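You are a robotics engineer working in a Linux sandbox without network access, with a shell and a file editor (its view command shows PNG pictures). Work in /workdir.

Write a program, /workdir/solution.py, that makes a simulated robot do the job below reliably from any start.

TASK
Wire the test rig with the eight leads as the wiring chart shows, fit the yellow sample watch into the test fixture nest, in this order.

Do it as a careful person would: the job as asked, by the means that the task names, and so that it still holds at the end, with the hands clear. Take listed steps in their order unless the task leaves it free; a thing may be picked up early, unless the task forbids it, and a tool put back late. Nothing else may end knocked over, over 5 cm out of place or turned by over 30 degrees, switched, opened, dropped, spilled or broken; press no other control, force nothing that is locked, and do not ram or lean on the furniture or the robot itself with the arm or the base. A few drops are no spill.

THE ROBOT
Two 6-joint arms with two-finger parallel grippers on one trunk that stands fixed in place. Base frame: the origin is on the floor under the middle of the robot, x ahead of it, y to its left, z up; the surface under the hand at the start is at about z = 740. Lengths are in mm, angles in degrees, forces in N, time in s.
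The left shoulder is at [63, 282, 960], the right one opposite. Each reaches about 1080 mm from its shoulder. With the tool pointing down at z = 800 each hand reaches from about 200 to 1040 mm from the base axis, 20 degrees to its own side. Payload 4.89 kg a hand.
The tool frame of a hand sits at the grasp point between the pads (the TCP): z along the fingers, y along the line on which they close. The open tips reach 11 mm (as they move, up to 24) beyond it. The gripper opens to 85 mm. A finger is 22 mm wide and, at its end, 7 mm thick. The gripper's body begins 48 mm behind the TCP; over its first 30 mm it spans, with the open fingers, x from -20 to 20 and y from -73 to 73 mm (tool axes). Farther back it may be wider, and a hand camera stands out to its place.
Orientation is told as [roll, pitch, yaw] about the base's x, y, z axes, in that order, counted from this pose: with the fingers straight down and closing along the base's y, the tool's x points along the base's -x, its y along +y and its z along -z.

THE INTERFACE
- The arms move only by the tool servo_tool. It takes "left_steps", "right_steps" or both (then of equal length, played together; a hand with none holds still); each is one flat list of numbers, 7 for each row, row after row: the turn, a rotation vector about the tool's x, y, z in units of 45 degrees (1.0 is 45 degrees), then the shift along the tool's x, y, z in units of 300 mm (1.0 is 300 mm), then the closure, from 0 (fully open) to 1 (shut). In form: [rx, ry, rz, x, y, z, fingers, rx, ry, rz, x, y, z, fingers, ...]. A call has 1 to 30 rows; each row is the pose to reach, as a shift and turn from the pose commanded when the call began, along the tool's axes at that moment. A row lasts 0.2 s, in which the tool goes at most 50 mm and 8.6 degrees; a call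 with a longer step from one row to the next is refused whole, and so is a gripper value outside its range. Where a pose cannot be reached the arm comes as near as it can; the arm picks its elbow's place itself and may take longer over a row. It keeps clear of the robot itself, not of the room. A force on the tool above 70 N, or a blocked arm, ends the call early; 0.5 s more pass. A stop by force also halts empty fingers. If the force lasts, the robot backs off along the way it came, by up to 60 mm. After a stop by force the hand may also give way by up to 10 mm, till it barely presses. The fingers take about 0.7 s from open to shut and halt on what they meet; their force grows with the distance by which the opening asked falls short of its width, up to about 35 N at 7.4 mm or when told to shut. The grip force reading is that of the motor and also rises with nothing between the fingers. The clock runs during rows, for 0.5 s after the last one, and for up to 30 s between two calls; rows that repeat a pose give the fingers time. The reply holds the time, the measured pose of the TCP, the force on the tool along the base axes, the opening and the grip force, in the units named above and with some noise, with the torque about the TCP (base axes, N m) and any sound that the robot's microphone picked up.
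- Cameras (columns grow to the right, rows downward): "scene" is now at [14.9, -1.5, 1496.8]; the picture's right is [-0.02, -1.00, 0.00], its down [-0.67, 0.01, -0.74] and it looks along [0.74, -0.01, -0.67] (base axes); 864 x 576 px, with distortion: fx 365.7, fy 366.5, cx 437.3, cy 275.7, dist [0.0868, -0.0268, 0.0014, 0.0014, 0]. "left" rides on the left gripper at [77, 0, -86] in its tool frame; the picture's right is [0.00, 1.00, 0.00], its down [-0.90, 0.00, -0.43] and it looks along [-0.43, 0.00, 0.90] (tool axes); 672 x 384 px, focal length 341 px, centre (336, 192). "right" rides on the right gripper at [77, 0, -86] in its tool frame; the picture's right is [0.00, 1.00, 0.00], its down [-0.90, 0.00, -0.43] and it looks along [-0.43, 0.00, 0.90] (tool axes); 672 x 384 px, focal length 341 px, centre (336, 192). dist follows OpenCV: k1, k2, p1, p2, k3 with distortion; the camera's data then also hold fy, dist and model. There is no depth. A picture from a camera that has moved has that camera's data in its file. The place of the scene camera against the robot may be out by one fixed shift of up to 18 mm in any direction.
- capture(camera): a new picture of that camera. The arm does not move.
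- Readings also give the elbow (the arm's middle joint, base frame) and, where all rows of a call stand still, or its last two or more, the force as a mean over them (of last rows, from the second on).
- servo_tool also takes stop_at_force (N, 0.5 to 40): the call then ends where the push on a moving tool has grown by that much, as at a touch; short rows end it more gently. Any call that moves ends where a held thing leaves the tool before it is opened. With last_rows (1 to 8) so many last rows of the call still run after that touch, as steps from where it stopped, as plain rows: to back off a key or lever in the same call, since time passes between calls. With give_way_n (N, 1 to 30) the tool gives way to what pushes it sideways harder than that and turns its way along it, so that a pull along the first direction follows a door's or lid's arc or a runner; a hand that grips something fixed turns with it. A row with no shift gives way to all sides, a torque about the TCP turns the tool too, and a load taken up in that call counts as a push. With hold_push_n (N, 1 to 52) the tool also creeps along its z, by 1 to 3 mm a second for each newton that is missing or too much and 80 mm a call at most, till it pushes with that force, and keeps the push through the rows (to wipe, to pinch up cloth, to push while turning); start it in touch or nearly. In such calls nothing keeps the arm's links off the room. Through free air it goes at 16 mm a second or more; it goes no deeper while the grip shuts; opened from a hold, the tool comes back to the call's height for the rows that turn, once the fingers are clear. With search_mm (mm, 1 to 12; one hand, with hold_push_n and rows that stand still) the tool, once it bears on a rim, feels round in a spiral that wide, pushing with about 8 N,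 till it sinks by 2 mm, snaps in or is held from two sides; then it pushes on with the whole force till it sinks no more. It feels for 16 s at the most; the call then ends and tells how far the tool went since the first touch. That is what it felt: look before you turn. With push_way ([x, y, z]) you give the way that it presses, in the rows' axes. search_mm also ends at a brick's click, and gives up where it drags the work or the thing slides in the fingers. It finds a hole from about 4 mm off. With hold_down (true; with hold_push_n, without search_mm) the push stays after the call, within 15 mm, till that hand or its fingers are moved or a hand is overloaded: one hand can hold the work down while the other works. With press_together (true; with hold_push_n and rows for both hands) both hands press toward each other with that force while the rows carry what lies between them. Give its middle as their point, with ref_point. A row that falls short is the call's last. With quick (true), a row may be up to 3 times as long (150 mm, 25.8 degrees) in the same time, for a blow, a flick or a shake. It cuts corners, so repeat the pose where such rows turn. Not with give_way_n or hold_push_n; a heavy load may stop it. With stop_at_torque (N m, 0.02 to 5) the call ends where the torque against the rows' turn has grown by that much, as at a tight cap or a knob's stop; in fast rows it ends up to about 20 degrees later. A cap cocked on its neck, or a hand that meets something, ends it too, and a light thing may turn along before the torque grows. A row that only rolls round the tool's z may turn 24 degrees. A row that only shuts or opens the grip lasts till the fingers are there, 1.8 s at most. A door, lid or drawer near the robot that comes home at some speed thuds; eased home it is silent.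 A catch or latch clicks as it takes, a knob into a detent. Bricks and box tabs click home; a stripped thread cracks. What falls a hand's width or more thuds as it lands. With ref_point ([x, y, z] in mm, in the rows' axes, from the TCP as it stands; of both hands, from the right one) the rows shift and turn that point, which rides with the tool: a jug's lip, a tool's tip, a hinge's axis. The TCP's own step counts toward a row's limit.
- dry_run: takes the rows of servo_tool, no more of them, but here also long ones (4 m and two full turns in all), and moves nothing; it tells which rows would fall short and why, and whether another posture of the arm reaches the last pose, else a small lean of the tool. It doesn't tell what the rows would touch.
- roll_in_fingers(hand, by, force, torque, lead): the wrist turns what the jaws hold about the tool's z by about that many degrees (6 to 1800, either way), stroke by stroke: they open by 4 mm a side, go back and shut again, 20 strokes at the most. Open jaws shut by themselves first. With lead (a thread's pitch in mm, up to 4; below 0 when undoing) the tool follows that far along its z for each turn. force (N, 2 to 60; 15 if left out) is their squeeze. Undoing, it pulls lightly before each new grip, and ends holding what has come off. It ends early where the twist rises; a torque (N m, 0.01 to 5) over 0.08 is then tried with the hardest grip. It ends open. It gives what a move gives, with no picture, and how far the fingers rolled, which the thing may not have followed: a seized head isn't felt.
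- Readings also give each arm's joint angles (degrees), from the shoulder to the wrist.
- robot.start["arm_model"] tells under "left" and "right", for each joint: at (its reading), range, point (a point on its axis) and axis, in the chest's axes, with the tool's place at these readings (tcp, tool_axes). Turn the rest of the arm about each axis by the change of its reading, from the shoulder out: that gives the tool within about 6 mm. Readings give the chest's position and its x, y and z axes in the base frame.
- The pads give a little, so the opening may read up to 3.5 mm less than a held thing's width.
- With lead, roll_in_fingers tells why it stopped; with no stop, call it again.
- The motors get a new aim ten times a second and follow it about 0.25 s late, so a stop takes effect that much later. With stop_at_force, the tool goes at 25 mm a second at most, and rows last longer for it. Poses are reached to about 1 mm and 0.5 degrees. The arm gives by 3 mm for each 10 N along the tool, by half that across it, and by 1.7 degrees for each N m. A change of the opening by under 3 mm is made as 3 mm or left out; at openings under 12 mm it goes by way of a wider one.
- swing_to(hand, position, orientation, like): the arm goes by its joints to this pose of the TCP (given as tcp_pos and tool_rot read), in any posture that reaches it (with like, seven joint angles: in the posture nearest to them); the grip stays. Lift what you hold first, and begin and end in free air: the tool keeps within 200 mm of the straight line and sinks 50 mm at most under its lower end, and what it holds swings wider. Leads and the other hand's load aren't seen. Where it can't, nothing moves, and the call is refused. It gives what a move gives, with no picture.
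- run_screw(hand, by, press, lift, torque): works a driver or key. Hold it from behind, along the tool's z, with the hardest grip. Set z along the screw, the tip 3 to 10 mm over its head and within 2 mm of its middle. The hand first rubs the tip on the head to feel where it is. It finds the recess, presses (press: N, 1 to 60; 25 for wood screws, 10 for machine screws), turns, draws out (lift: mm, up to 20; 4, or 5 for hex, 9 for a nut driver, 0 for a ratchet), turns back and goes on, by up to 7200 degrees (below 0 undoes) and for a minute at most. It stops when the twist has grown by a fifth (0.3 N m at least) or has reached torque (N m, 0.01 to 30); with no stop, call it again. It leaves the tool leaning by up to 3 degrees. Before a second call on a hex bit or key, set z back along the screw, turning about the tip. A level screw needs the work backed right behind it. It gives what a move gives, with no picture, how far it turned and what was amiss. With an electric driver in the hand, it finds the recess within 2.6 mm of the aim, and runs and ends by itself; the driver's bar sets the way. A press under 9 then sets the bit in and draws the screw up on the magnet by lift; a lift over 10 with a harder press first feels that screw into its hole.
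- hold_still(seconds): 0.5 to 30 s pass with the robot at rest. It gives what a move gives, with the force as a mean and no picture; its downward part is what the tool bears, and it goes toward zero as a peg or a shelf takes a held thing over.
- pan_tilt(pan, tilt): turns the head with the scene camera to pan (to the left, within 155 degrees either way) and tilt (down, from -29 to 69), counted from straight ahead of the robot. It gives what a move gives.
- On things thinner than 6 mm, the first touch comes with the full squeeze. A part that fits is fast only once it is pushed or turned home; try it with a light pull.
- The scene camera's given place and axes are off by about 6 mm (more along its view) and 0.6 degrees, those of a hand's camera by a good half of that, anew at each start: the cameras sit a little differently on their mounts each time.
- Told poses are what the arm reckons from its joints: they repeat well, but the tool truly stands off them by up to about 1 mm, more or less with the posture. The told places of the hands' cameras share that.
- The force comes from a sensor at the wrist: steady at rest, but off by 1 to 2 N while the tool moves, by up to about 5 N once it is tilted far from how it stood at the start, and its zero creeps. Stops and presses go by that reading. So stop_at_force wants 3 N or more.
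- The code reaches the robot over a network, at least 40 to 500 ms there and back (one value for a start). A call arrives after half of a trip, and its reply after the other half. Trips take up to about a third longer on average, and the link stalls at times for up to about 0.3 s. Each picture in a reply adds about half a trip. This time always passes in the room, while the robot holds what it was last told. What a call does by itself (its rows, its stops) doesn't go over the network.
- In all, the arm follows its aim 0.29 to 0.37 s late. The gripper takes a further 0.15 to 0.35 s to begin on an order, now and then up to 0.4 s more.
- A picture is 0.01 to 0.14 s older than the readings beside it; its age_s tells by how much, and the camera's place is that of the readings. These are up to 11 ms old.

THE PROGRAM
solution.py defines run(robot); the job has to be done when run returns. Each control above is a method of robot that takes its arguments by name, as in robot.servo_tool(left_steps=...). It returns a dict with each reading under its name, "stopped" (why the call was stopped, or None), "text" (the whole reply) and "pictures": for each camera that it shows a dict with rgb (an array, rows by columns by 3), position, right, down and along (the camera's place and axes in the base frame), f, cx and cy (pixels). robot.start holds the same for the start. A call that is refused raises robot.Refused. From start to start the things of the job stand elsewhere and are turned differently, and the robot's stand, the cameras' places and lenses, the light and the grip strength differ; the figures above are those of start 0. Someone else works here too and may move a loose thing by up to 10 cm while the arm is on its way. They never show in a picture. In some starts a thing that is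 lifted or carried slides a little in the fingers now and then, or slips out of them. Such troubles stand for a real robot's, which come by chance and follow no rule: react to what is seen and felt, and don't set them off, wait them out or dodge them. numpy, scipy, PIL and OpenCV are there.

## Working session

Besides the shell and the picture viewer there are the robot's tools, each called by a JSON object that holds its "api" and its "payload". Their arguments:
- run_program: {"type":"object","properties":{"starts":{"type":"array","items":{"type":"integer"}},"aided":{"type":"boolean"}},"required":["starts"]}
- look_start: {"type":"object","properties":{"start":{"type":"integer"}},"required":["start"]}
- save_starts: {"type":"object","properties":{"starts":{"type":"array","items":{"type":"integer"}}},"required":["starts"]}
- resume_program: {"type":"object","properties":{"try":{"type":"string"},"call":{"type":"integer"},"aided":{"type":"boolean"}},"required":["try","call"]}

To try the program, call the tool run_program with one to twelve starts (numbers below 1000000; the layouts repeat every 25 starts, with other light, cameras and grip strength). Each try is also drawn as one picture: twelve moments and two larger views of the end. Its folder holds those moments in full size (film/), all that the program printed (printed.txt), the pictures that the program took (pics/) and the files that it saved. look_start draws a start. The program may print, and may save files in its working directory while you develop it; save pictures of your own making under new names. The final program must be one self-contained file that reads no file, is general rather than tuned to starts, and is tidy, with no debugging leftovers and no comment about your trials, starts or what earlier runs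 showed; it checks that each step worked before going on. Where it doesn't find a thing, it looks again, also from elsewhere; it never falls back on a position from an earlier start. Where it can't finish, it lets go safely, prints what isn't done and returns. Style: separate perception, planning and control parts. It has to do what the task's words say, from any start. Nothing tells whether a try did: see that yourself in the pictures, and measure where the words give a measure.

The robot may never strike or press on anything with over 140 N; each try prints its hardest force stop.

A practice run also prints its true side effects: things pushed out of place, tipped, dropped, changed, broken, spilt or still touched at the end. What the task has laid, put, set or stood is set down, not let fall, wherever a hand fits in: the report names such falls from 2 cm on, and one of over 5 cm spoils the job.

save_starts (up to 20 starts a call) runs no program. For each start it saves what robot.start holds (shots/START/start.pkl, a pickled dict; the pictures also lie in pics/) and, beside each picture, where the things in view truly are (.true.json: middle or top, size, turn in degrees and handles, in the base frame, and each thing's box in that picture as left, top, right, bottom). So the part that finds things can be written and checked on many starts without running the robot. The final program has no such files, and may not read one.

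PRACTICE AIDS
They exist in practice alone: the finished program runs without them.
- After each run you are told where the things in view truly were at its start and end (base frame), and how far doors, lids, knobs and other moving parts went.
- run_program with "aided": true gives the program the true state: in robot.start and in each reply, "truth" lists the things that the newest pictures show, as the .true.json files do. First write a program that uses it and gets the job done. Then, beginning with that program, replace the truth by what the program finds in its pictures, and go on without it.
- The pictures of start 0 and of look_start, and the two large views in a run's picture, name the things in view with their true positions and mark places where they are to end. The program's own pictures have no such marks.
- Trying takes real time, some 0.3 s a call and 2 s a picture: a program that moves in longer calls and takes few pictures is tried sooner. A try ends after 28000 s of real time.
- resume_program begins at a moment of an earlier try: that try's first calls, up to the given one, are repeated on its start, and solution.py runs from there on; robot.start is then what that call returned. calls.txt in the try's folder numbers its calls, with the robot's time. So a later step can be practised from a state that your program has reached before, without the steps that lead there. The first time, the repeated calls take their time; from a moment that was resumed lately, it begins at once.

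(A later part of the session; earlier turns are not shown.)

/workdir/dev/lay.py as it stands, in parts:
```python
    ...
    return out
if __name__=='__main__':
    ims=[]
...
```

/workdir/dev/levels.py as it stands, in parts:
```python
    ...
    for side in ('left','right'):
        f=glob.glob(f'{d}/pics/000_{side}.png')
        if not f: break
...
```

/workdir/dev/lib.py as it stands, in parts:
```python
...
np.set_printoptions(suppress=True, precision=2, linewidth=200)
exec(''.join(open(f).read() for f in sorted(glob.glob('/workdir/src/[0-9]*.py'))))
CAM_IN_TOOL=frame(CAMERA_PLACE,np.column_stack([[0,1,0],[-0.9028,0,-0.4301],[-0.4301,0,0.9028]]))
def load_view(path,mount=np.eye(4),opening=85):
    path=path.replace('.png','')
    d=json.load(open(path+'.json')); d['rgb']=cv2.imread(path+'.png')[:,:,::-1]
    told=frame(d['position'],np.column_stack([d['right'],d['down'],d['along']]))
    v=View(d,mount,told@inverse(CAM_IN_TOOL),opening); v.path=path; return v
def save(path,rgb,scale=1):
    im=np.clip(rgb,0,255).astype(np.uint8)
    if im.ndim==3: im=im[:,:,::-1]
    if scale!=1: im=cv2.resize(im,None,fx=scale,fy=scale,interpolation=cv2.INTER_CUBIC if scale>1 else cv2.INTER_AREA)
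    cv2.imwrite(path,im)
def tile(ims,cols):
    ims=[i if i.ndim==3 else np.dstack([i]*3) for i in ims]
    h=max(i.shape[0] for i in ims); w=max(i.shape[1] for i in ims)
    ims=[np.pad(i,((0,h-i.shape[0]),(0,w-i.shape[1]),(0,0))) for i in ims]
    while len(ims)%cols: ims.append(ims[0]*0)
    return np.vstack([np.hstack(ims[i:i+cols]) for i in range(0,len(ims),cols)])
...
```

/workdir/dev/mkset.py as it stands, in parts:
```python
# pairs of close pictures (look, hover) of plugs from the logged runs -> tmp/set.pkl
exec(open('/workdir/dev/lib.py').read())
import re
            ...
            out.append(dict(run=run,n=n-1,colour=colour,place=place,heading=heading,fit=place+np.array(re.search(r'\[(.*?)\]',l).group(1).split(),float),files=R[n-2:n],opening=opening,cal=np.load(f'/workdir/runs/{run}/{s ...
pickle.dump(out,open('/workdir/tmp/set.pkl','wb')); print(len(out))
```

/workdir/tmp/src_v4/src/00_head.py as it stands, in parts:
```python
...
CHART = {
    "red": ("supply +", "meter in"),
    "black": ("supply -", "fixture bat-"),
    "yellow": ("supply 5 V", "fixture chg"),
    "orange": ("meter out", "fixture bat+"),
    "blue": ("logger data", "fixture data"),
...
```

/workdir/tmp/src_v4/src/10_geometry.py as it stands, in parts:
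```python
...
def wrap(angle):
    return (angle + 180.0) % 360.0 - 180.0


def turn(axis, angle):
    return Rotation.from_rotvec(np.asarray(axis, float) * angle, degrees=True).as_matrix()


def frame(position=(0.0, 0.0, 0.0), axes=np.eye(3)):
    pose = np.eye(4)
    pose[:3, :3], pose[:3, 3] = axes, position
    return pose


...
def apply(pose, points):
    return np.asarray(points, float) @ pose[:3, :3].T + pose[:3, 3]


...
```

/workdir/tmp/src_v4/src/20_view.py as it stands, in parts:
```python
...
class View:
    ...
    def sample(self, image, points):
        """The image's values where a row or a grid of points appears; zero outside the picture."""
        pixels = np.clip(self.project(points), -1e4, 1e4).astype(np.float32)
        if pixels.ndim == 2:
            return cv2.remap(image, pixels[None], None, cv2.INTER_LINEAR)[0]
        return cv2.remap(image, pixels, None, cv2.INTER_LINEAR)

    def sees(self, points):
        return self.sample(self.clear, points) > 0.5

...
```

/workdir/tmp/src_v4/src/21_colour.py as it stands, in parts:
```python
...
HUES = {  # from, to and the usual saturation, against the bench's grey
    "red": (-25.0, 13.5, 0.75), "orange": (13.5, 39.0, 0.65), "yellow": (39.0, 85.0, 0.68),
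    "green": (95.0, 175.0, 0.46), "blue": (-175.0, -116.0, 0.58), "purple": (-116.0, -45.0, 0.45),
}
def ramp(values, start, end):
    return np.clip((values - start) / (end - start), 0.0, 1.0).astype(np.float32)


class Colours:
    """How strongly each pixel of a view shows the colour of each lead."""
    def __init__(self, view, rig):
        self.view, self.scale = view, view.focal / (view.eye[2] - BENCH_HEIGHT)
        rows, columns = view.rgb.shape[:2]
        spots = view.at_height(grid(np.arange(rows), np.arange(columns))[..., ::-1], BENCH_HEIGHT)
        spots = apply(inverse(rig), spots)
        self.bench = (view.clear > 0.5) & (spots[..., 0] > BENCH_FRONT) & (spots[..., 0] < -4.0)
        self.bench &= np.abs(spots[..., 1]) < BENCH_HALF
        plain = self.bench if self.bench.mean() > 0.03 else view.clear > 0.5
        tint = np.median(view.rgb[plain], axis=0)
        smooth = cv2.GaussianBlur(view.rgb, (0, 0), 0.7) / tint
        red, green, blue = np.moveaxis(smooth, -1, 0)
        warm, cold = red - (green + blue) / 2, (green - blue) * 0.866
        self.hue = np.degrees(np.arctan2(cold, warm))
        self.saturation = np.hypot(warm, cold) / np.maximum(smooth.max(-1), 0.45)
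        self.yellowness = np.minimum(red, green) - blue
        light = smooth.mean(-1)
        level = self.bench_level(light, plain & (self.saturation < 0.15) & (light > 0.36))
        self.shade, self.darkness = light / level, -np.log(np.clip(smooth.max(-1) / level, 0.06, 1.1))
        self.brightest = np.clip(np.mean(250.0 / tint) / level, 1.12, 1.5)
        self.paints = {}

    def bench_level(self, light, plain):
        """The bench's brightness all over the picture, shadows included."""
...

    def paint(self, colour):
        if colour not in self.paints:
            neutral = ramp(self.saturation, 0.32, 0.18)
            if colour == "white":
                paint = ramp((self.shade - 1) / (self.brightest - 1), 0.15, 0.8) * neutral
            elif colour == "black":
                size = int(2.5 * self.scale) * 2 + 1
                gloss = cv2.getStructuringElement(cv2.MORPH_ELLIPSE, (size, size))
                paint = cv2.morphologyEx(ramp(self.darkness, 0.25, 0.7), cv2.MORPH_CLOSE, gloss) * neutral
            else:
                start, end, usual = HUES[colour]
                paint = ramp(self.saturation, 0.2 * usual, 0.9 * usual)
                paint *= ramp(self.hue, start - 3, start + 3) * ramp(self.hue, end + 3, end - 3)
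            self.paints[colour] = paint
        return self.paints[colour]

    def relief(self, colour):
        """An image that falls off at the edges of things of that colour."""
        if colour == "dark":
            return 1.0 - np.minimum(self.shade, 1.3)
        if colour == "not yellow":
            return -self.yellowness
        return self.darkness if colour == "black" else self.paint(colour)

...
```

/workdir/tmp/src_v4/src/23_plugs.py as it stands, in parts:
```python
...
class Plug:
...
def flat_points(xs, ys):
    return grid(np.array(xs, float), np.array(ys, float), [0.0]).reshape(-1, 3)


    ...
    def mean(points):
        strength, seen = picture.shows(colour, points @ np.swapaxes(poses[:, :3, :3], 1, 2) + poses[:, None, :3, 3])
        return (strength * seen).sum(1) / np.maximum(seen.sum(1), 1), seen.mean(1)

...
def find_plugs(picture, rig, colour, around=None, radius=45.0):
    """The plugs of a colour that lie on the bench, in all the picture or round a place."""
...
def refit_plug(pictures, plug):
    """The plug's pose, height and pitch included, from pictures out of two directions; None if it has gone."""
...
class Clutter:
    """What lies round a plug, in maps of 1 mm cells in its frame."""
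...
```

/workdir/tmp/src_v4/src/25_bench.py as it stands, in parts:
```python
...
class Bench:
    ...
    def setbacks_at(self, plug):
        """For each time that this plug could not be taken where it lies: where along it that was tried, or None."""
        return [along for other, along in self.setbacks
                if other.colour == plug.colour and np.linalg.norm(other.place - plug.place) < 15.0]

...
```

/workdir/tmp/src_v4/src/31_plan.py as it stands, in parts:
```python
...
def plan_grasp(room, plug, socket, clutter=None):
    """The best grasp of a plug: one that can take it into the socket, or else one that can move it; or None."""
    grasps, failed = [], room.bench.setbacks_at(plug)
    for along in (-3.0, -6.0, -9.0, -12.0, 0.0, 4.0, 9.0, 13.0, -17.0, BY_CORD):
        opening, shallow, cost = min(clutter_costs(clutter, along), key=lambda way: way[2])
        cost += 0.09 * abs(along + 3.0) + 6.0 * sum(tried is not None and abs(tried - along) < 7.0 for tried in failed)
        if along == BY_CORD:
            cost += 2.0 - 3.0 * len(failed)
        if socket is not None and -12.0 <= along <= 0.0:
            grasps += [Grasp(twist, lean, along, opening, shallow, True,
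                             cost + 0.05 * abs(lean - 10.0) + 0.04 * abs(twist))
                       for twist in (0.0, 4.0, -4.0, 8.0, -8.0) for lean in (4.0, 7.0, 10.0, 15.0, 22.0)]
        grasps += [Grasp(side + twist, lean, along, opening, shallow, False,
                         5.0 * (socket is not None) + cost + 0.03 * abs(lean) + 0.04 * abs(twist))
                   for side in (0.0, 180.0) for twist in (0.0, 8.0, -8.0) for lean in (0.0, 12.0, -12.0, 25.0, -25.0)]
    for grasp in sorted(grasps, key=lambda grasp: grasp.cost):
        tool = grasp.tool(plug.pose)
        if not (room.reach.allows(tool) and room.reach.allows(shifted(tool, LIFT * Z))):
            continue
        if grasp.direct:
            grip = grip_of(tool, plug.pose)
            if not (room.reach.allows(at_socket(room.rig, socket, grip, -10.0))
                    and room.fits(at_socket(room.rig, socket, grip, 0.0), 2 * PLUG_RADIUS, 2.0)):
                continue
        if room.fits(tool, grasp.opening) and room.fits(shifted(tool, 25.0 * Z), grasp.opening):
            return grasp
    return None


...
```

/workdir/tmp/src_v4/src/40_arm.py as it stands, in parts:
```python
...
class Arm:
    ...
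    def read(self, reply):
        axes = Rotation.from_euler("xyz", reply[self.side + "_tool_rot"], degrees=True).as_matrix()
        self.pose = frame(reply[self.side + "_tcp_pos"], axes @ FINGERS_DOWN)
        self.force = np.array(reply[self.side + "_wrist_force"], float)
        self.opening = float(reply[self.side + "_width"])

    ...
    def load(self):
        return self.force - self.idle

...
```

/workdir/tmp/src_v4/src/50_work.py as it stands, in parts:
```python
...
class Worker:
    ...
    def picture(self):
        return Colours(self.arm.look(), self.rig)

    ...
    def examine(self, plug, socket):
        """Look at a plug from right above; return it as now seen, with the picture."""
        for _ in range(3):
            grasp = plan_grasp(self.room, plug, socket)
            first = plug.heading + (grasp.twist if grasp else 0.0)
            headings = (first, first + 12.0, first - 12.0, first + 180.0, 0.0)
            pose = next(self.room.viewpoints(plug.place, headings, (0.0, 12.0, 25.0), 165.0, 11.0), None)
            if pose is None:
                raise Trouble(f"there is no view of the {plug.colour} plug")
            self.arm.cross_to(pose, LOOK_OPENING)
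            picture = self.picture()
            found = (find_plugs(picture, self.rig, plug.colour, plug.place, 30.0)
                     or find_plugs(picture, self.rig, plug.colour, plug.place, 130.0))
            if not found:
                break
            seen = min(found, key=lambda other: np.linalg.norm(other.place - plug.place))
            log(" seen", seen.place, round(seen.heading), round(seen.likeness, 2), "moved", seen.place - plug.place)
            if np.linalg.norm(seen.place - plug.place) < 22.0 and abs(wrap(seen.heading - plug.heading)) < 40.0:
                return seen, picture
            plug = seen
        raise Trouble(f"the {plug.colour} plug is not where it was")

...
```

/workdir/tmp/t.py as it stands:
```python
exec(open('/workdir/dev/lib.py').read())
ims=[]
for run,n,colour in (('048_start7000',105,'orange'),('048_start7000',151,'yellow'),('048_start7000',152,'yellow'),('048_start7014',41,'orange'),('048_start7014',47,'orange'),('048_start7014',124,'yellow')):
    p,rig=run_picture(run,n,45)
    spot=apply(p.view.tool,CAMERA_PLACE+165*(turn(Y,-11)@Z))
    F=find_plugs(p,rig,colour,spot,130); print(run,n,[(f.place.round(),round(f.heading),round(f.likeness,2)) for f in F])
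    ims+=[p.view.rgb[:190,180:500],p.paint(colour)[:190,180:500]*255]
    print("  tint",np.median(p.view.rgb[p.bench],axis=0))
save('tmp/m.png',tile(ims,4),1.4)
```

```bash
cd /workdir && python3 - <<'E'
def sub(path,old,new):
    s=open(path).read(); assert s.count(old)==1,(path,old); open(path,'w').write(s.replace(old,new))
sub('src/21_colour.py','''        smooth = cv2.GaussianBlur(view.rgb, (0, 0), 0.7) / tint
''','''        smooth = cv2.GaussianBlur(view.rgb, (0, 0), 0.7)
        self.clipped = ramp(smooth, 240.0, 251.0)
        smooth /= tint
        smooth += self.clipped * (smooth.max(-1, keepdims=True) - smooth)
''')
sub('src/21_colour.py','''        self.paints = {}

''','''        self.paints = {colour: self.plain_paint(colour) for colour in CHART}
        self.allow_for_glare()

''')
s=open('src/21_colour.py').read()
a=s.index('    def paint(self, colour):'); b=s.index('    def relief(')
s=s[:a]+'''    def plain_paint(self, colour):
        neutral = ramp(self.saturation, 0.32, 0.18)
        if colour == "white":
            return ramp((self.shade - 1) / (self.brightest - 1), 0.15, 0.8) * neutral
        if colour == "black":
            size = int(2.5 * self.scale) * 2 + 1
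            gloss = cv2.getStructuringElement(cv2.MORPH_ELLIPSE, (size, size))
            return cv2.morphologyEx(ramp(self.darkness, 0.25, 0.7), cv2.MORPH_CLOSE, gloss) * neutral
        start, end, usual = HUES[colour]
        paint = ramp(self.saturation * (1.0 + 0.7 * self.clipped.max(-1)), 0.2 * usual, 0.9 * usual)
        return paint * ramp(self.hue, start - 3, start + 3) * ramp(self.hue, end + 3, end - 3)

    def allow_for_glare(self):
        """Glare bleaches orange to yellow and yellow to white; give such pixels the colour that borders them."""
        paints = self.paints
        pale = ramp(self.saturation, 0.08, 0.18) * ramp(self.saturation, 0.58, 0.48) * (np.abs(self.hue - 60.0) < 30.0)
        bleached = self.clipped[..., 0] * np.maximum(pale, paints["white"])
        sure = {"orange": paints["orange"], "yellow": paints["yellow"] * (1.0 - bleached)}
        near = {colour: cv2.GaussianBlur(ramp(paint, 0.4, 0.9), (0, 0), 2.5 * self.scale) for colour, paint in sure.items()}
        total = sum(near.values()) + 0.01
        claims = {colour: bleached * ramp(near[colour] / total, 0.35, 0.6) for colour in near}
        claimed = np.maximum(*claims.values())
        for colour, claim in claims.items():
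            paints[colour] = paints[colour] * (1.0 - claimed) + claim
        paints["white"] *= 1.0 - cv2.dilate(claimed, np.ones((3, 3)))

    def paint(self, colour):
        return self.paints[colour]

'''+s[b:]
open('src/21_colour.py','w').write(s)
E
cat > dev/glare.py <<'E'
# glare.py SRC step levels... : plug finding on overexposed copies of recorded pictures
import sys
exec(open('/workdir/dev/lib.py').read().replace('/workdir/src/',f'/workdir/{sys.argv[1]}/'))
cv2.setNumThreads(1)
def exposed(e,k,level):
    rig,mount=e['cal']; v=load_view(e['files'][k],mount,(45,e['opening'])[k])
    if level:
        ring=e['place']+np.array([[30*np.cos(a),30*np.sin(a),-7] for a in np.arange(0,6.28,.1)])
        g=level/np.median(v.sample(v.rgb,ring[v.sees(ring)]).max(-1))
        v.rgb=np.clip(v.rgb*np.float32(max(g,1) if level>100 else g),0,255)
    return Colours(v,rig)
def check(e,level):
    rig=e['cal'][0]; a=exposed(e,0,level)
    F=find_plugs(a,rig,e['colour'],e['place'],30.)
    if not F: return 'miss',None
    p=min(F,key=lambda o:np.linalg.norm(o.place-e['place']))
    if np.linalg.norm(p.place-e['place'])>3 or abs(wrap(p.heading-e['heading']))>8: return 'wrong',None
    f=refit_plug([a,exposed(e,1,level)],p)
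    if f is None: return 'refit',None
    d=f.place-e['fit']
    if np.linalg.norm(d[:2])>1.5 or abs(d[2])>1.8: return 'off',d
    return ('crossed' if len(Clutter(a,rig,p,[]).crossings) else 'ok'),d
if __name__=='__main__' and len(sys.argv)>3:
    D=pickle.load(open('/workdir/tmp/set.pkl','rb'))
    for level in map(int,sys.argv[3:]):
        line=f'{level}:'
        for c in os.environ.get('C',' '.join(CHART)).split():
            E=[(i,e) for i,e in enumerate(D) if e['colour']==c][::int(sys.argv[2])]; R=[(i,*check(e,level)) for i,e in E]
            d=np.array([r[2] for r in R if r[2] is not None] or [[9,9,9]])
            line+=f"\n  {c} {sum(r[1]=='ok' for r in R)}/{len(R)} rms {np.sqrt((d**2).mean(0)).round(1)} "+' '.join(f'{r[1]}{r[0]}' for r in R if r[1]!='ok')[:110]
        print(line,flush=True)
E
export OMP_NUM_THREADS=1; (python3 dev/glare.py tmp/src_v4 4 0 190 225 250 > tmp/o0.txt 2>&1 & python3 dev/glare.py src 4 0 190 225 250 > tmp/o1.txt 2>&1; wait); echo OLD; cat tmp/o0.txt; echo NEW; cat tmp/o1.txt
```

```text
OLD
Traceback (most recent call last):
  File "/workdir/dev/glare.py", line 28, in <module>
    E=[(i,e) for i,e in enumerate(D) if e['colour']==c][::int(sys.argv[2])]; R=[(i,*check(e,level)) for i,e in E]
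                                                                                    ~~~~~^^^^^^^^^
  File "/workdir/dev/glare.py", line 22, in check
    return ('crossed' if len(Clutter(a,rig,p,[]).crossings) else 'ok'),d
                             ~~~~~~~^^^^^^^^^^^^
TypeError: Clutter.__init__() takes 3 positional arguments but 5 were given
NEW
0:
  red 16/16 rms [0. 0. 0.] 
  black 18/18 rms [0.1 0.  0. ] 
  yellow 16/16 rms [0.  0.1 0. ] 
  orange 16/16 rms [0. 0. 0.] 
  blue 18/18 rms [0. 0. 0.] 
  white 15/15 rms [0. 0. 0.] 
  green 17/17 rms [0. 0. 0.] 
  purple 18/18 rms [0. 0. 0.] 
190:
  red 16/16 rms [0.1 0.1 0.2] 
  black 18/18 rms [0.1 0.  0.1] 
  yellow 16/16 rms [0.1 0.1 0.3] 
  orange 9/16 rms [0.2 0.1 1. ] miss8 refit33 crossed198 miss299 refit371 refit408 refit469
  blue 18/18 rms [0.1 0.  0.2] 
  white 14/15 rms [0.3 0.1 0.6] off147
  green 17/17 rms [0.  0.  0.1] 
  purple 18/18 rms [0.1 0.1 0.2] 
225:
  red 16/16 rms [0.1 0.1 0.2] 
  black 18/18 rms [0.1 0.  0.1] 
  yellow 16/16 rms [0.1 0.1 0.3] 
  orange 2/16 rms [0.2 0.2 0.8] miss8 miss33 crossed97 crossed133 miss198 miss227 crossed264 miss299 miss337 miss371 miss408 miss445 miss469 m
  blue 18/18 rms [0.1 0.1 0.4] 
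  white 11/15 rms [0.4 0.1 1.2] off73 off119 off147 refit356
  green 17/17 rms [0.  0.  0.1] 
  purple 18/18 rms [0.1 0.1 0.2] 
250:
  red 16/16 rms [0.1 0.1 0.3] 
  black 18/18 rms [0.1 0.1 0.1] 
  yellow 16/16 rms [0.1 0.2 0.5] 
  orange 0/16 rms [0.3 0.1 0.8] miss8 miss33 crossed55 miss97 miss133 crossed164 miss198 miss227 miss264 miss299 miss337 miss371 miss408 miss4
  blue 18/18 rms [0.1 0.1 0.3] 
  white 4/15 rms [0.3 0.1 1.4] miss6 miss34 miss73 miss147 miss186 miss283 off318 off356 miss394 refit462 miss492
  green 17/17 rms [0.  0.1 0.2] 
  purple 18/18 rms [0.1 0.1 0.4] 
```

```bash
cd /workdir && ls tmp/src_v4/src | head -3 && python3 - <<'E'
def sub(path,old,new):
    s=open(path).read(); assert s.count(old)==1,(path,old); open(path,'w').write(s.replace(old,new))
sub('src/21_colour.py','''        pale = ramp(self.saturation, 0.08, 0.18) * ramp(self.saturation, 0.58, 0.48) * (np.abs(self.hue - 60.0) < 30.0)
        bleached = self.clipped[..., 0] * np.maximum(pale, paints["white"])
''','''        yellowish = ramp(self.saturation, 0.08, 0.18) * (np.abs(self.hue - 60.0) < 30.0)
        bleached = self.clipped[..., 0] * np.maximum(yellowish, paints["white"])
''')
E
cat > tmp/t2.py <<'E'
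exec(open('/workdir/dev/lib.py').read())
D=pickle.load(open('/workdir/tmp/set.pkl','rb'))
for c in ('orange','yellow','white'):
    rows=[]
    for e in D:
        if e['colour']!=c: continue
        for k in (0,1):
            v=load_view(e['files'][k],e['cal'][1],(45,e['opening'])[k])
            ring=e['place']+np.array([[30*np.cos(a),30*np.sin(a),-7] for a in np.arange(0,6.28,.1)])
            body=apply(frame(e['place'],turn(Z,e['heading'])),flat_points(range(-9,10,3),range(-5,6)))
            rows.append([np.median(v.sample(v.rgb,ring[v.sees(ring)]).max(-1)),*np.median(v.sample(v.rgb,body),0)])
    rows=np.array(rows); print(c,len(rows)); print(np.percentile(rows,[0,10,50,90,100],axis=0).round().tolist()); print(rows[np.argsort(-rows[:,0])[:5]].round().tolist())
E
export OMP_NUM_THREADS=1; (python3 tmp/t2.py > tmp/o0.txt 2>&1 & C="orange yellow" python3 dev/glare.py src 4 0 190 225 250 > tmp/o1.txt 2>&1; wait); cat tmp/o0.txt tmp/o1.txt; python3 tmp/t.py
```

```text
00_head.py
05_debug.py
10_geometry.py
orange 124
[[71.0, 123.0, 61.0, 17.0], [87.0, 147.0, 79.0, 26.0], [113.0, 180.0, 99.0, 37.0], [147.0, 238.0, 134.0, 61.0], [180.0, 255.0, 167.0, 95.0]]
[[180.0, 250.0, 134.0, 43.0], [179.0, 238.0, 134.0, 47.0], [167.0, 254.0, 154.0, 67.0], [166.0, 255.0, 159.0, 95.0], [162.0, 254.0, 165.0, 92.0]]
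yellow 126
[[69.0, 127.0, 113.0, 19.0], [93.0, 150.0, 129.0, 26.0], [114.0, 182.0, 153.0, 39.0], [141.0, 233.0, 194.0, 56.0], [173.0, 255.0, 240.0, 90.0]]
[[173.0, 243.0, 214.0, 53.0], [165.0, 255.0, 240.0, 90.0], [165.0, 240.0, 213.0, 55.0], [159.0, 241.0, 214.0, 61.0], [158.0, 204.0, 172.0, 38.0]]
white 120
[[60.0, 113.0, 111.0, 104.0], [77.0, 128.0, 134.0, 133.0], [108.0, 169.0, 173.0, 176.0], [136.0, 231.0, 225.0, 224.0], [175.0, 255.0, 255.0, 255.0]]
[[175.0, 255.0, 255.0, 255.0], [164.0, 242.0, 243.0, 240.0], [155.0, 243.0, 245.0, 247.0], [154.0, 219.0, 225.0, 236.0], [151.0, 247.0, 245.0, 247.0]]
0:
  orange 16/16 rms [0. 0. 0.] 
  yellow 16/16 rms [0.  0.1 0. ] 
190:
  orange 16/16 rms [0.1 0.1 0.3] 
  yellow 16/16 rms [0.1 0.2 0.2] 
225:
  orange 7/16 rms [0.2 0.1 1.2] off8 off33 crossed198 crossed299 crossed337 refit371 off408 crossed445 crossed507
  yellow 16/16 rms [0.1 0.2 0.4] 
250:
  orange 5/16 rms [0.2 0.1 1.5] miss8 crossed33 crossed198 crossed264 off299 off337 refit371 off408 crossed445 crossed469 miss507
  yellow 16/16 rms [0.1 0.1 0.4] 
048_start7000 105 [(array([798., 131., 747.]), -177, np.float64(0.98)), (array([795., 175., 747.]), -177, np.float64(0.98))]
  tint [182. 177. 184.]
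048_start7000 151 [(array([676., 369., 748.]), 178, np.float64(0.84)), (array([675., 326., 748.]), 178, np.float64(0.79))]
  tint [194. 189. 194.]
048_start7000 152 [(array([676., 370., 748.]), 178, np.float64(0.76)), (array([675., 326., 748.]), 178, np.float64(0.74))]
  tint [193. 188. 192.]
048_start7014 41 [(array([665., 171., 746.]), -178, np.float64(0.98)), (array([667., 127., 746.]), -178, np.float64(0.92))]
  tint [251. 238. 228.]
048_start7014 47 [(array([667., 127., 746.]), -178, np.float64(0.99)), (array([665., 171., 746.]), -178, np.float64(0.98))]
  tint [232. 220. 211.]
048_start7014 124 [(array([672., 392., 746.]), -162, np.float64(0.98)), (array([686., 351., 746.]), -162, np.float64(0.9))]
  tint [223. 214. 206.]
```

View /workdir/tmp/m.png

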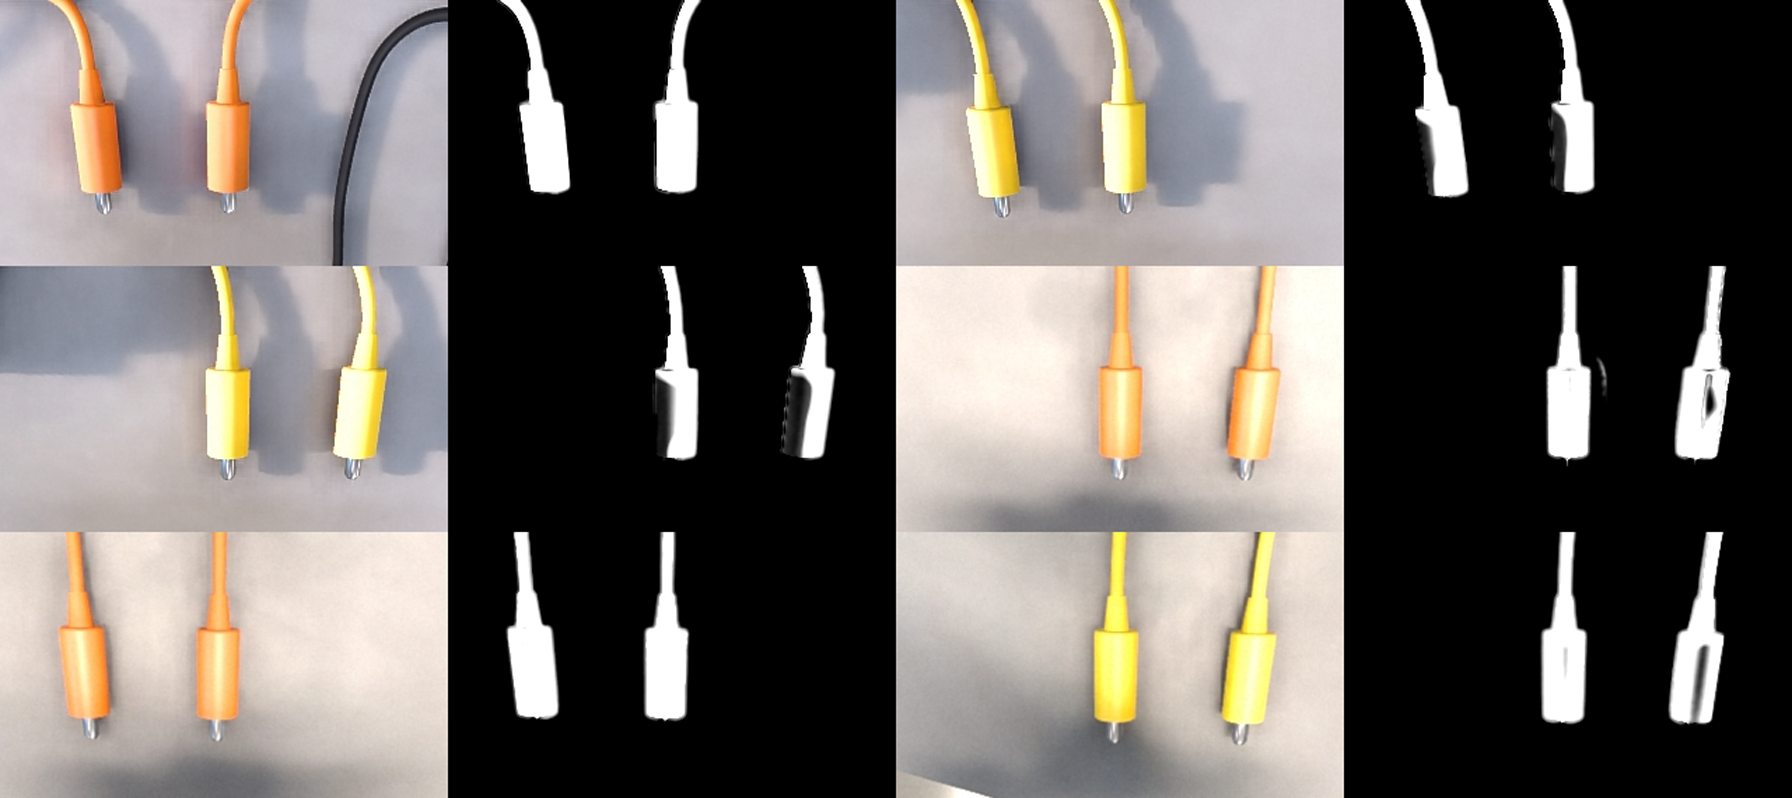

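{"api": "save_starts", "payload": {"starts": [8020,8021,8022,8023,8024,8025,8026,8027,8028,8029,8030,8031,8032,8033,8034,8035,8036,8037,8038,8039]}}

```text
shots/8020: start.pkl, pics/000_scene.true.json, pics/000_right.true.json, pics/000_left.true.json
shots/8021: start.pkl, pics/000_scene.true.json, pics/000_right.true.json, pics/000_left.true.json
shots/8022: start.pkl, pics/000_scene.true.json, pics/000_right.true.json, pics/000_left.true.json
shots/8023: start.pkl, pics/000_scene.true.json, pics/000_right.true.json, pics/000_left.true.json
shots/8024: start.pkl, pics/000_scene.true.json, pics/000_right.true.json, pics/000_left.true.json
shots/8025: start.pkl, pics/000_scene.true.json, pics/000_right.true.json, pics/000_left.true.json
shots/8026: start.pkl, pics/000_scene.true.json, pics/000_right.true.json, pics/000_left.true.json
shots/8027: start.pkl, pics/000_scene.true.json, pics/000_right.true.json, pics/000_left.true.json
shots/8028: start.pkl, pics/000_scene.true.json, pics/000_right.true.json, pics/000_left.true.json
shots/8029: start.pkl, pics/000_scene.true.json, pics/000_right.true.json, pics/000_left.true.json
shots/8030: start.pkl, pics/000_scene.true.json, pics/000_right.true.json, pics/000_left.true.json
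shots/8031: start.pkl, pics/000_scene.true.json, pics/000_right.true.json, pics/000_left.true.json
shots/8032: start.pkl, pics/000_scene.true.json, pics/000_right.true.json, pics/000_left.true.json
shots/8033: start.pkl, pics/000_scene.true.json, pics/000_right.true.json, pics/000_left.true.json
shots/8034: start.pkl, pics/000_scene.true.json, pics/000_right.true.json, pics/000_left.true.json
shots/8035: start.pkl, pics/000_scene.true.json, pics/000_right.true.json, pics/000_left.true.json
shots/8036: start.pkl, pics/000_scene.true.json, pics/000_right.true.json, pics/000_left.true.json
shots/8037: start.pkl, pics/000_scene.true.json, pics/000_right.true.json, pics/000_left.true.json
shots/8038: start.pkl, pics/000_scene.true.json, pics/000_right.true.json, pics/000_left.true.json
shots/8039: start.pkl, pics/000_scene.true.json, pics/000_right.true.json, pics/000_left.true.json
```

```bash
cd /workdir && python3 - <<'E'
s=open('src/21_colour.py').read()
a=s.index('    def allow_for_glare(self):'); b=s.index('    def paint(self, colour):')
s=s[:a]+'''    def allow_for_glare(self):
        """Glare bleaches orange to yellow and yellow to white; give such pixels the colour that borders them."""
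        paints, glare = self.paints, self.clipped[..., 0]
        yellowed = glare * ramp(self.saturation, 0.08, 0.18) * (np.abs(self.hue - 60.0) < 30.0)
        for bleached, doubt in ((yellowed, yellowed), (np.minimum(yellowed + glare * paints["white"], 1.0), 0.0)):
            near = {colour: cv2.GaussianBlur(ramp(sure, 0.4, 0.9), (0, 0), 2.8 * self.scale)
                    for colour, sure in (("orange", paints["orange"]), ("yellow", paints["yellow"] * (1.0 - doubt)))}
            claims = {colour: bleached * ramp(near[colour] / (sum(near.values()) + 0.01), 0.4, 0.6) for colour in near}
            claimed = sum(claims.values())
            for colour, claim in claims.items():
                paints[colour] = paints[colour] * (1.0 - claimed) + claim
        paints["white"] *= 1.0 - cv2.dilate(claimed, np.ones((3, 3)))

'''+s[b:]
open('src/21_colour.py','w').write(s)
E
export OMP_NUM_THREADS=1; (python3 dev/glare.py tmp/src_v4/src 4 170 200 > tmp/o0.txt 2>&1 & C="orange yellow white" python3 dev/glare.py src 4 170 200 225 > tmp/o1.txt 2>&1; wait); cat tmp/o0.txt tmp/o1.txt; python3 tmp/t.py | grep -v tint
```

```text
170:
  red 16/16 rms [0.  0.1 0.1] 
  black 18/18 rms [0.1 0.  0. ] 
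  yellow 16/16 rms [0.1 0.2 0.3] 
  orange 15/16 rms [0.1 0.1 0.6] crossed8
  blue 18/18 rms [0.  0.  0.1] 
  white 15/15 rms [0.1 0.1 0.3] 
  green 17/17 rms [0. 0. 0.] 
  purple 18/18 rms [0.  0.1 0.1] 
200:
  red 16/16 rms [0.1 0.  0.3] 
  black 18/18 rms [0.1 0.  0.1] 
  yellow 16/16 rms [0.1 0.2 0.5] 
  orange 3/16 rms [0.2 0.1 0.8] miss8 refit33 crossed133 miss198 crossed227 crossed264 miss299 off337 refit371 miss408 miss445 miss469 miss507
  blue 18/18 rms [0.  0.1 0.1] 
  white 13/15 rms [0.3 0.1 0.8] off147 miss462
  green 17/17 rms [0. 0. 0.] 
  purple 18/18 rms [0.1 0.1 0.2] 
170:
  orange 16/16 rms [0.1 0.1 0.3] 
  yellow 16/16 rms [0.  0.1 0.2] 
  white 15/15 rms [0.1 0.1 0.2] 
200:
  orange 15/16 rms [0.1 0.1 0.4] refit371
  yellow 16/16 rms [0.1 0.1 0.3] 
  white 13/15 rms [0.3 0.1 0.9] off73 off147
225:
  orange 10/16 rms [0.2 0.1 0.9] off8 off33 crossed299 refit371 crossed445 crossed507
  yellow 16/16 rms [0.1 0.1 0.3] 
  white 11/15 rms [0.4 0.1 1.2] off73 off119 off147 refit356
048_start7000 105 [(array([798., 131., 747.]), -177, np.float64(0.98)), (array([795., 175., 747.]), -177, np.float64(0.98))]
048_start7000 151 [(array([675., 326., 748.]), 178, np.float64(0.98)), (array([676., 370., 748.]), 178, np.float64(0.98))]
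048_start7000 152 [(array([676., 370., 748.]), 178, np.float64(0.98)), (array([675., 326., 748.]), 178, np.float64(0.97))]
048_start7014 41 [(array([665., 171., 746.]), -178, np.float64(0.97)), (array([667., 127., 746.]), -178, np.float64(0.95))]
048_start7014 47 [(array([667., 127., 746.]), -178, np.float64(0.99)), (array([665., 171., 746.]), -178, np.float64(0.98))]
048_start7014 124 [(array([672., 392., 746.]), -162, np.float64(0.98)), (array([686., 351., 746.]), -162, np.float64(0.96))]
```

View /workdir/tmp/m.png

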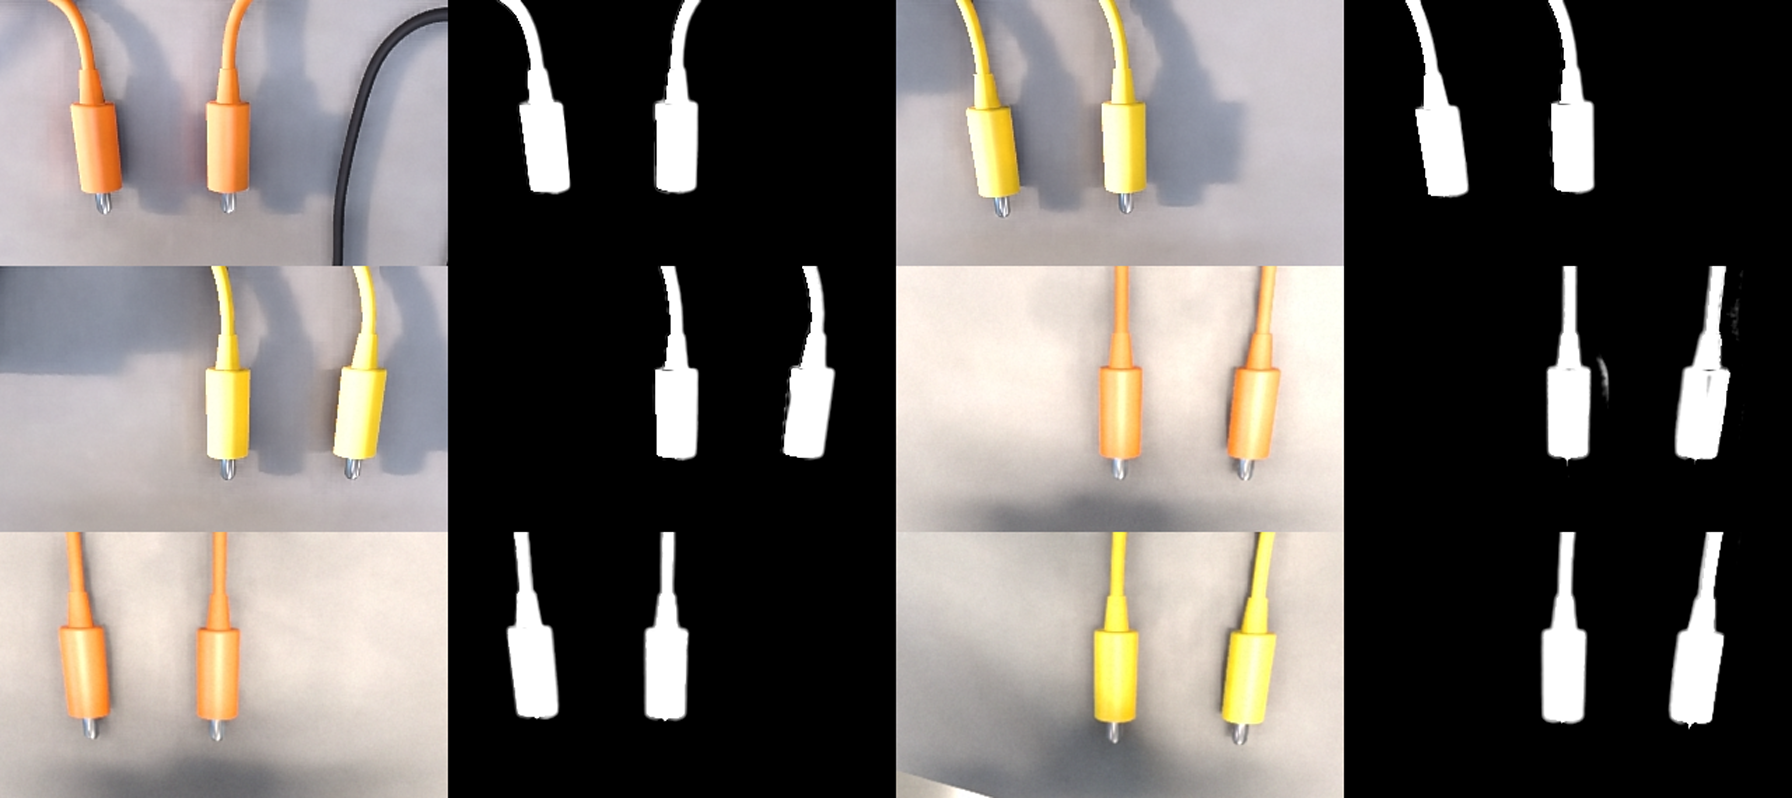

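```bash
cd /workdir && python3 - <<'E'
def sub(path,old,new):
    s=open(path).read(); assert s.count(old)==1,(path,old); open(path,'w').write(s.replace(old,new))
sub('src/50_work.py','''        """Look at a plug from right above; return it as now seen, with the picture."""
        for _ in range(3):
            grasp = plan_grasp(self.room, plug, socket)
            first = plug.heading + (grasp.twist if grasp else 0.0)
''','''        """Look at a plug from right above, from other sides if need be; return it as now seen, with the picture."""
        asides = [0.0, 70.0, -70.0, 180.0]
        for _ in range(len(asides)):
            grasp = plan_grasp(self.room, plug, socket)
            first = plug.heading + (grasp.twist if grasp else 0.0) + asides[0]
''')
sub('src/50_work.py','''            if not found:
                break
            seen =''','''            if not found:
                asides.pop(0)
                continue
            seen =''')
sub('src/31_plan.py','''    grasps, failed = [], room.bench.setbacks_at(plug)
''','''    grasps, failed = [], room.bench.setbacks_at(plug)
    elsewhere = sum(other.colour == plug.colour for other, _ in room.bench.setbacks) - len(failed)
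''')
sub('src/31_plan.py','cost += 2.0 - 3.0 * len(failed)','cost += 1.0 + max(elsewhere - 1, 0) * 3.0 - len(failed) * 3.0')
E
python3 dev/levels.py 12 | head -7
```

```text
130
median mid 123.67 
  hi 7014:185.00 10:178.00 3007:177.00 5000:166.33 4023:164.00 6007:160.00 11:158.00 8028:157.33 8033:156.67 4005:156.33 8026:155.00 8035:154.00 
  lo 8009:83.00 5006:83.67 8019:89.00 2024:91.67 3008:91.67 8000:94.67 7013:95.33 15:95.33 5:95.67 8003:96.67 8001:98.33 6001:99.33
clipped% mid 0.26 
  hi 7014:11.36 10:7.43 6023:6.72 3007:6.48 8033:6.46 1:6.45 11:6.41 8026:6.17 8020:5.96 18:5.84 3011:5.59 8011:5.35 
  lo 7014:0.00 7008:0.00 3009:0.00 3012:0.00 3002:0.00 5007:0.00 4015:0.00 7015:0.00 5009:0.00 3010:0.00 5006:0.00 5000:0.00
```

{"api": "save_starts", "payload": {"starts": [8050,8075,8100,8125,8064,8089,8114,8139,8057,8082,8107,8060,8085,8110,8048,8073,8098,8061,8086,8111]}}

```text
shots/8050: start.pkl, pics/000_scene.true.json, pics/000_right.true.json, pics/000_left.true.json
shots/8075: start.pkl, pics/000_scene.true.json, pics/000_right.true.json, pics/000_left.true.json
shots/8100: start.pkl, pics/000_scene.true.json, pics/000_right.true.json, pics/000_left.true.json
shots/8125: start.pkl, pics/000_scene.true.json, pics/000_right.true.json, pics/000_left.true.json
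shots/8064: start.pkl, pics/000_scene.true.json, pics/000_right.true.json, pics/000_left.true.json
shots/8089: start.pkl, pics/000_scene.true.json, pics/000_right.true.json, pics/000_left.true.json
shots/8114: start.pkl, pics/000_scene.true.json, pics/000_right.true.json, pics/000_left.true.json
shots/8139: start.pkl, pics/000_scene.true.json, pics/000_right.true.json, pics/000_left.true.json
shots/8057: start.pkl, pics/000_scene.true.json, pics/000_right.true.json, pics/000_left.true.json
shots/8082: start.pkl, pics/000_scene.true.json, pics/000_right.true.json, pics/000_left.true.json
shots/8107: start.pkl, pics/000_scene.true.json, pics/000_right.true.json, pics/000_left.true.json
shots/8060: start.pkl, pics/000_scene.true.json, pics/000_right.true.json, pics/000_left.true.json
shots/8085: start.pkl, pics/000_scene.true.json, pics/000_right.true.json, pics/000_left.true.json
shots/8110: start.pkl, pics/000_scene.true.json, pics/000_right.true.json, pics/000_left.true.json
shots/8048: start.pkl, pics/000_scene.true.json, pics/000_right.true.json, pics/000_left.true.json
shots/8073: start.pkl, pics/000_scene.true.json, pics/000_right.true.json, pics/000_left.true.json
shots/8098: start.pkl, pics/000_scene.true.json, pics/000_right.true.json, pics/000_left.true.json
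shots/8061: start.pkl, pics/000_scene.true.json, pics/000_right.true.json, pics/000_left.true.json
shots/8086: start.pkl, pics/000_scene.true.json, pics/000_right.true.json, pics/000_left.true.json
shots/8111: start.pkl, pics/000_scene.true.json, pics/000_right.true.json, pics/000_left.true.json
```

{"api": "save_starts", "payload": {"starts": [8040,8041,8042,8043,8044,8045,8046,8047,8049,8051,8052,8053,8054,8055,8056,8058,8059,8062,8063,8065]}}

```text
shots/8040: start.pkl, pics/000_scene.true.json, pics/000_right.true.json, pics/000_left.true.json
shots/8041: start.pkl, pics/000_scene.true.json, pics/000_right.true.json, pics/000_left.true.json
shots/8042: start.pkl, pics/000_scene.true.json, pics/000_right.true.json, pics/000_left.true.json
shots/8043: start.pkl, pics/000_scene.true.json, pics/000_right.true.json, pics/000_left.true.json
shots/8044: start.pkl, pics/000_scene.true.json, pics/000_right.true.json, pics/000_left.true.json
shots/8045: start.pkl, pics/000_scene.true.json, pics/000_right.true.json, pics/000_left.true.json
shots/8046: start.pkl, pics/000_scene.true.json, pics/000_right.true.json, pics/000_left.true.json
shots/8047: start.pkl, pics/000_scene.true.json, pics/000_right.true.json, pics/000_left.true.json
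shots/8049: start.pkl, pics/000_scene.true.json, pics/000_right.true.json, pics/000_left.true.json
shots/8051: start.pkl, pics/000_scene.true.json, pics/000_right.true.json, pics/000_left.true.json
shots/8052: start.pkl, pics/000_scene.true.json, pics/000_right.true.json, pics/000_left.true.json
shots/8053: start.pkl, pics/000_scene.true.json, pics/000_right.true.json, pics/000_left.true.json
shots/8054: start.pkl, pics/000_scene.true.json, pics/000_right.true.json, pics/000_left.true.json
shots/8055: start.pkl, pics/000_scene.true.json, pics/000_right.true.json, pics/000_left.true.json
shots/8056: start.pkl, pics/000_scene.true.json, pics/000_right.true.json, pics/000_left.true.json
shots/8058: start.pkl, pics/000_scene.true.json, pics/000_right.true.json, pics/000_left.true.json
shots/8059: start.pkl, pics/000_scene.true.json, pics/000_right.true.json, pics/000_left.true.json
shots/8062: start.pkl, pics/000_scene.true.json, pics/000_right.true.json, pics/000_left.true.json
shots/8063: start.pkl, pics/000_scene.true.json, pics/000_right.true.json, pics/000_left.true.json
shots/8065: start.pkl, pics/000_scene.true.json, pics/000_right.true.json, pics/000_left.true.json
```

```bash
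cd /workdir && cat >> dev/levels.py <<'E'
import os
if os.environ.get('BY'):
    for l in range(25): print(l,' '.join(f'{s}:{rows[s][0,0]:.0f}/{rows[s][1,0]:.0f}' for s in sorted(S) if s%25==l))
E
BY=1 python3 dev/levels.py 12 | (head -7; tail -25)
```

```text
170
median mid 124.33 
  hi 7014:185.00 8050:185.00 10:178.00 3007:177.00 8044:168.67 5000:166.33 4023:164.00 8061:162.67 8111:161.00 6007:160.00 11:158.00 8028:157.33 
  lo 8009:83.00 5006:83.67 8019:89.00 3008:91.67 2024:91.67 8047:92.00 8000:94.67 7013:95.33 15:95.33 8052:95.33 5:95.67 8003:96.67
clipped% mid 0.27 
  hi 7014:11.36 10:7.43 6023:6.72 3007:6.48 8033:6.46 1:6.45 11:6.41 8050:6.31 8044:6.22 8026:6.17 8020:5.96 18:5.84 
  lo 7014:0.00 7008:0.00 3009:0.00 3012:0.00 3002:0.00 5007:0.00 4015:0.00 7015:0.00 5009:0.00 3010:0.00 5006:0.00 5000:0.00
```

```bash
cd /workdir && python3 - <<'E'
exec(open('/workdir/dev/lib.py').read())
rows=[]
for d in sorted(glob.glob('shots/8???')):
    best=0
    for side in ('left','right'):
        T=json.load(open(f'{d}/pics/000_{side}.true.json')); T=T if isinstance(T,list) else next(v for v in T.values() if isinstance(v,list))
        im=cv2.imread(f'{d}/pics/000_{side}.png')
        for t in T:
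            if 'plug' in t['name'] and 'black' not in t['name']:
                l,u,r,b=[int(max(x,0)) for x in t['box']]; p=im[u:b+1,l:r+1]
                if p.size: best=max(best,(p.max(2)>=248).mean())
    rows.append((round(float(best),2),d[6:]))
rows.sort(reverse=True); print(rows[:20])
ims=[]
for _,s in rows[:16]:
    im=np.hstack([cv2.imread(f'shots/{s}/pics/000_{side}.png')[::-1,::-1,::-1][130:,60:-60] for side in ('right','left')])[::-1,::-1].copy()
    cv2.putText(im,s,(5,240),0,1.2,(255,0,0),3); ims.append(im)
save('tmp/m.png',tile(ims,3),.55)
E
python3 dev/levels.py 8 | tail -12
```

```text
warm mid -0.05 
  hi 12:0.17 8053:0.14 4013:0.12 1:0.12 8031:0.10 8021:0.10 8048:0.10 8017:0.09 
  lo 4020:-0.26 6001:-0.24 8026:-0.23 5008:-0.21 5011:-0.20 3005:-0.20 5007:-0.19 8110:-0.19
green mid -0.01 
  hi 4020:0.04 4021:0.04 17:0.04 4013:0.03 8032:0.03 5018:0.03 3010:0.03 5024:0.03 
  lo 8063:-0.07 8026:-0.04 24:-0.04 8:-0.04 8050:-0.04 7:-0.04 8040:-0.04 2018:-0.04
grain mid 0.74 
  hi 8022:1.44 5004:1.41 8006:1.39 13:1.39 8125:1.39 8049:1.36 8001:1.35 24:1.35 
  lo 4014:0.39 7013:0.40 5006:0.40 7015:0.40 5002:0.41 8089:0.41 3012:0.43 6001:0.43
sharp mid 6.21 
  hi 8027:15.76 5024:15.25 6007:15.14 8042:15.09 4023:14.82 8048:14.64 8026:14.51 8011:14.32 
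  lo 8038:2.88 4014:2.88 6010:3.01 3012:3.09 5009:3.10 8037:3.11 8085:3.18 3009:3.18Traceback (most recent call last):
  File "<stdin>", line 10, in <module>
KeyError: 'box'
```

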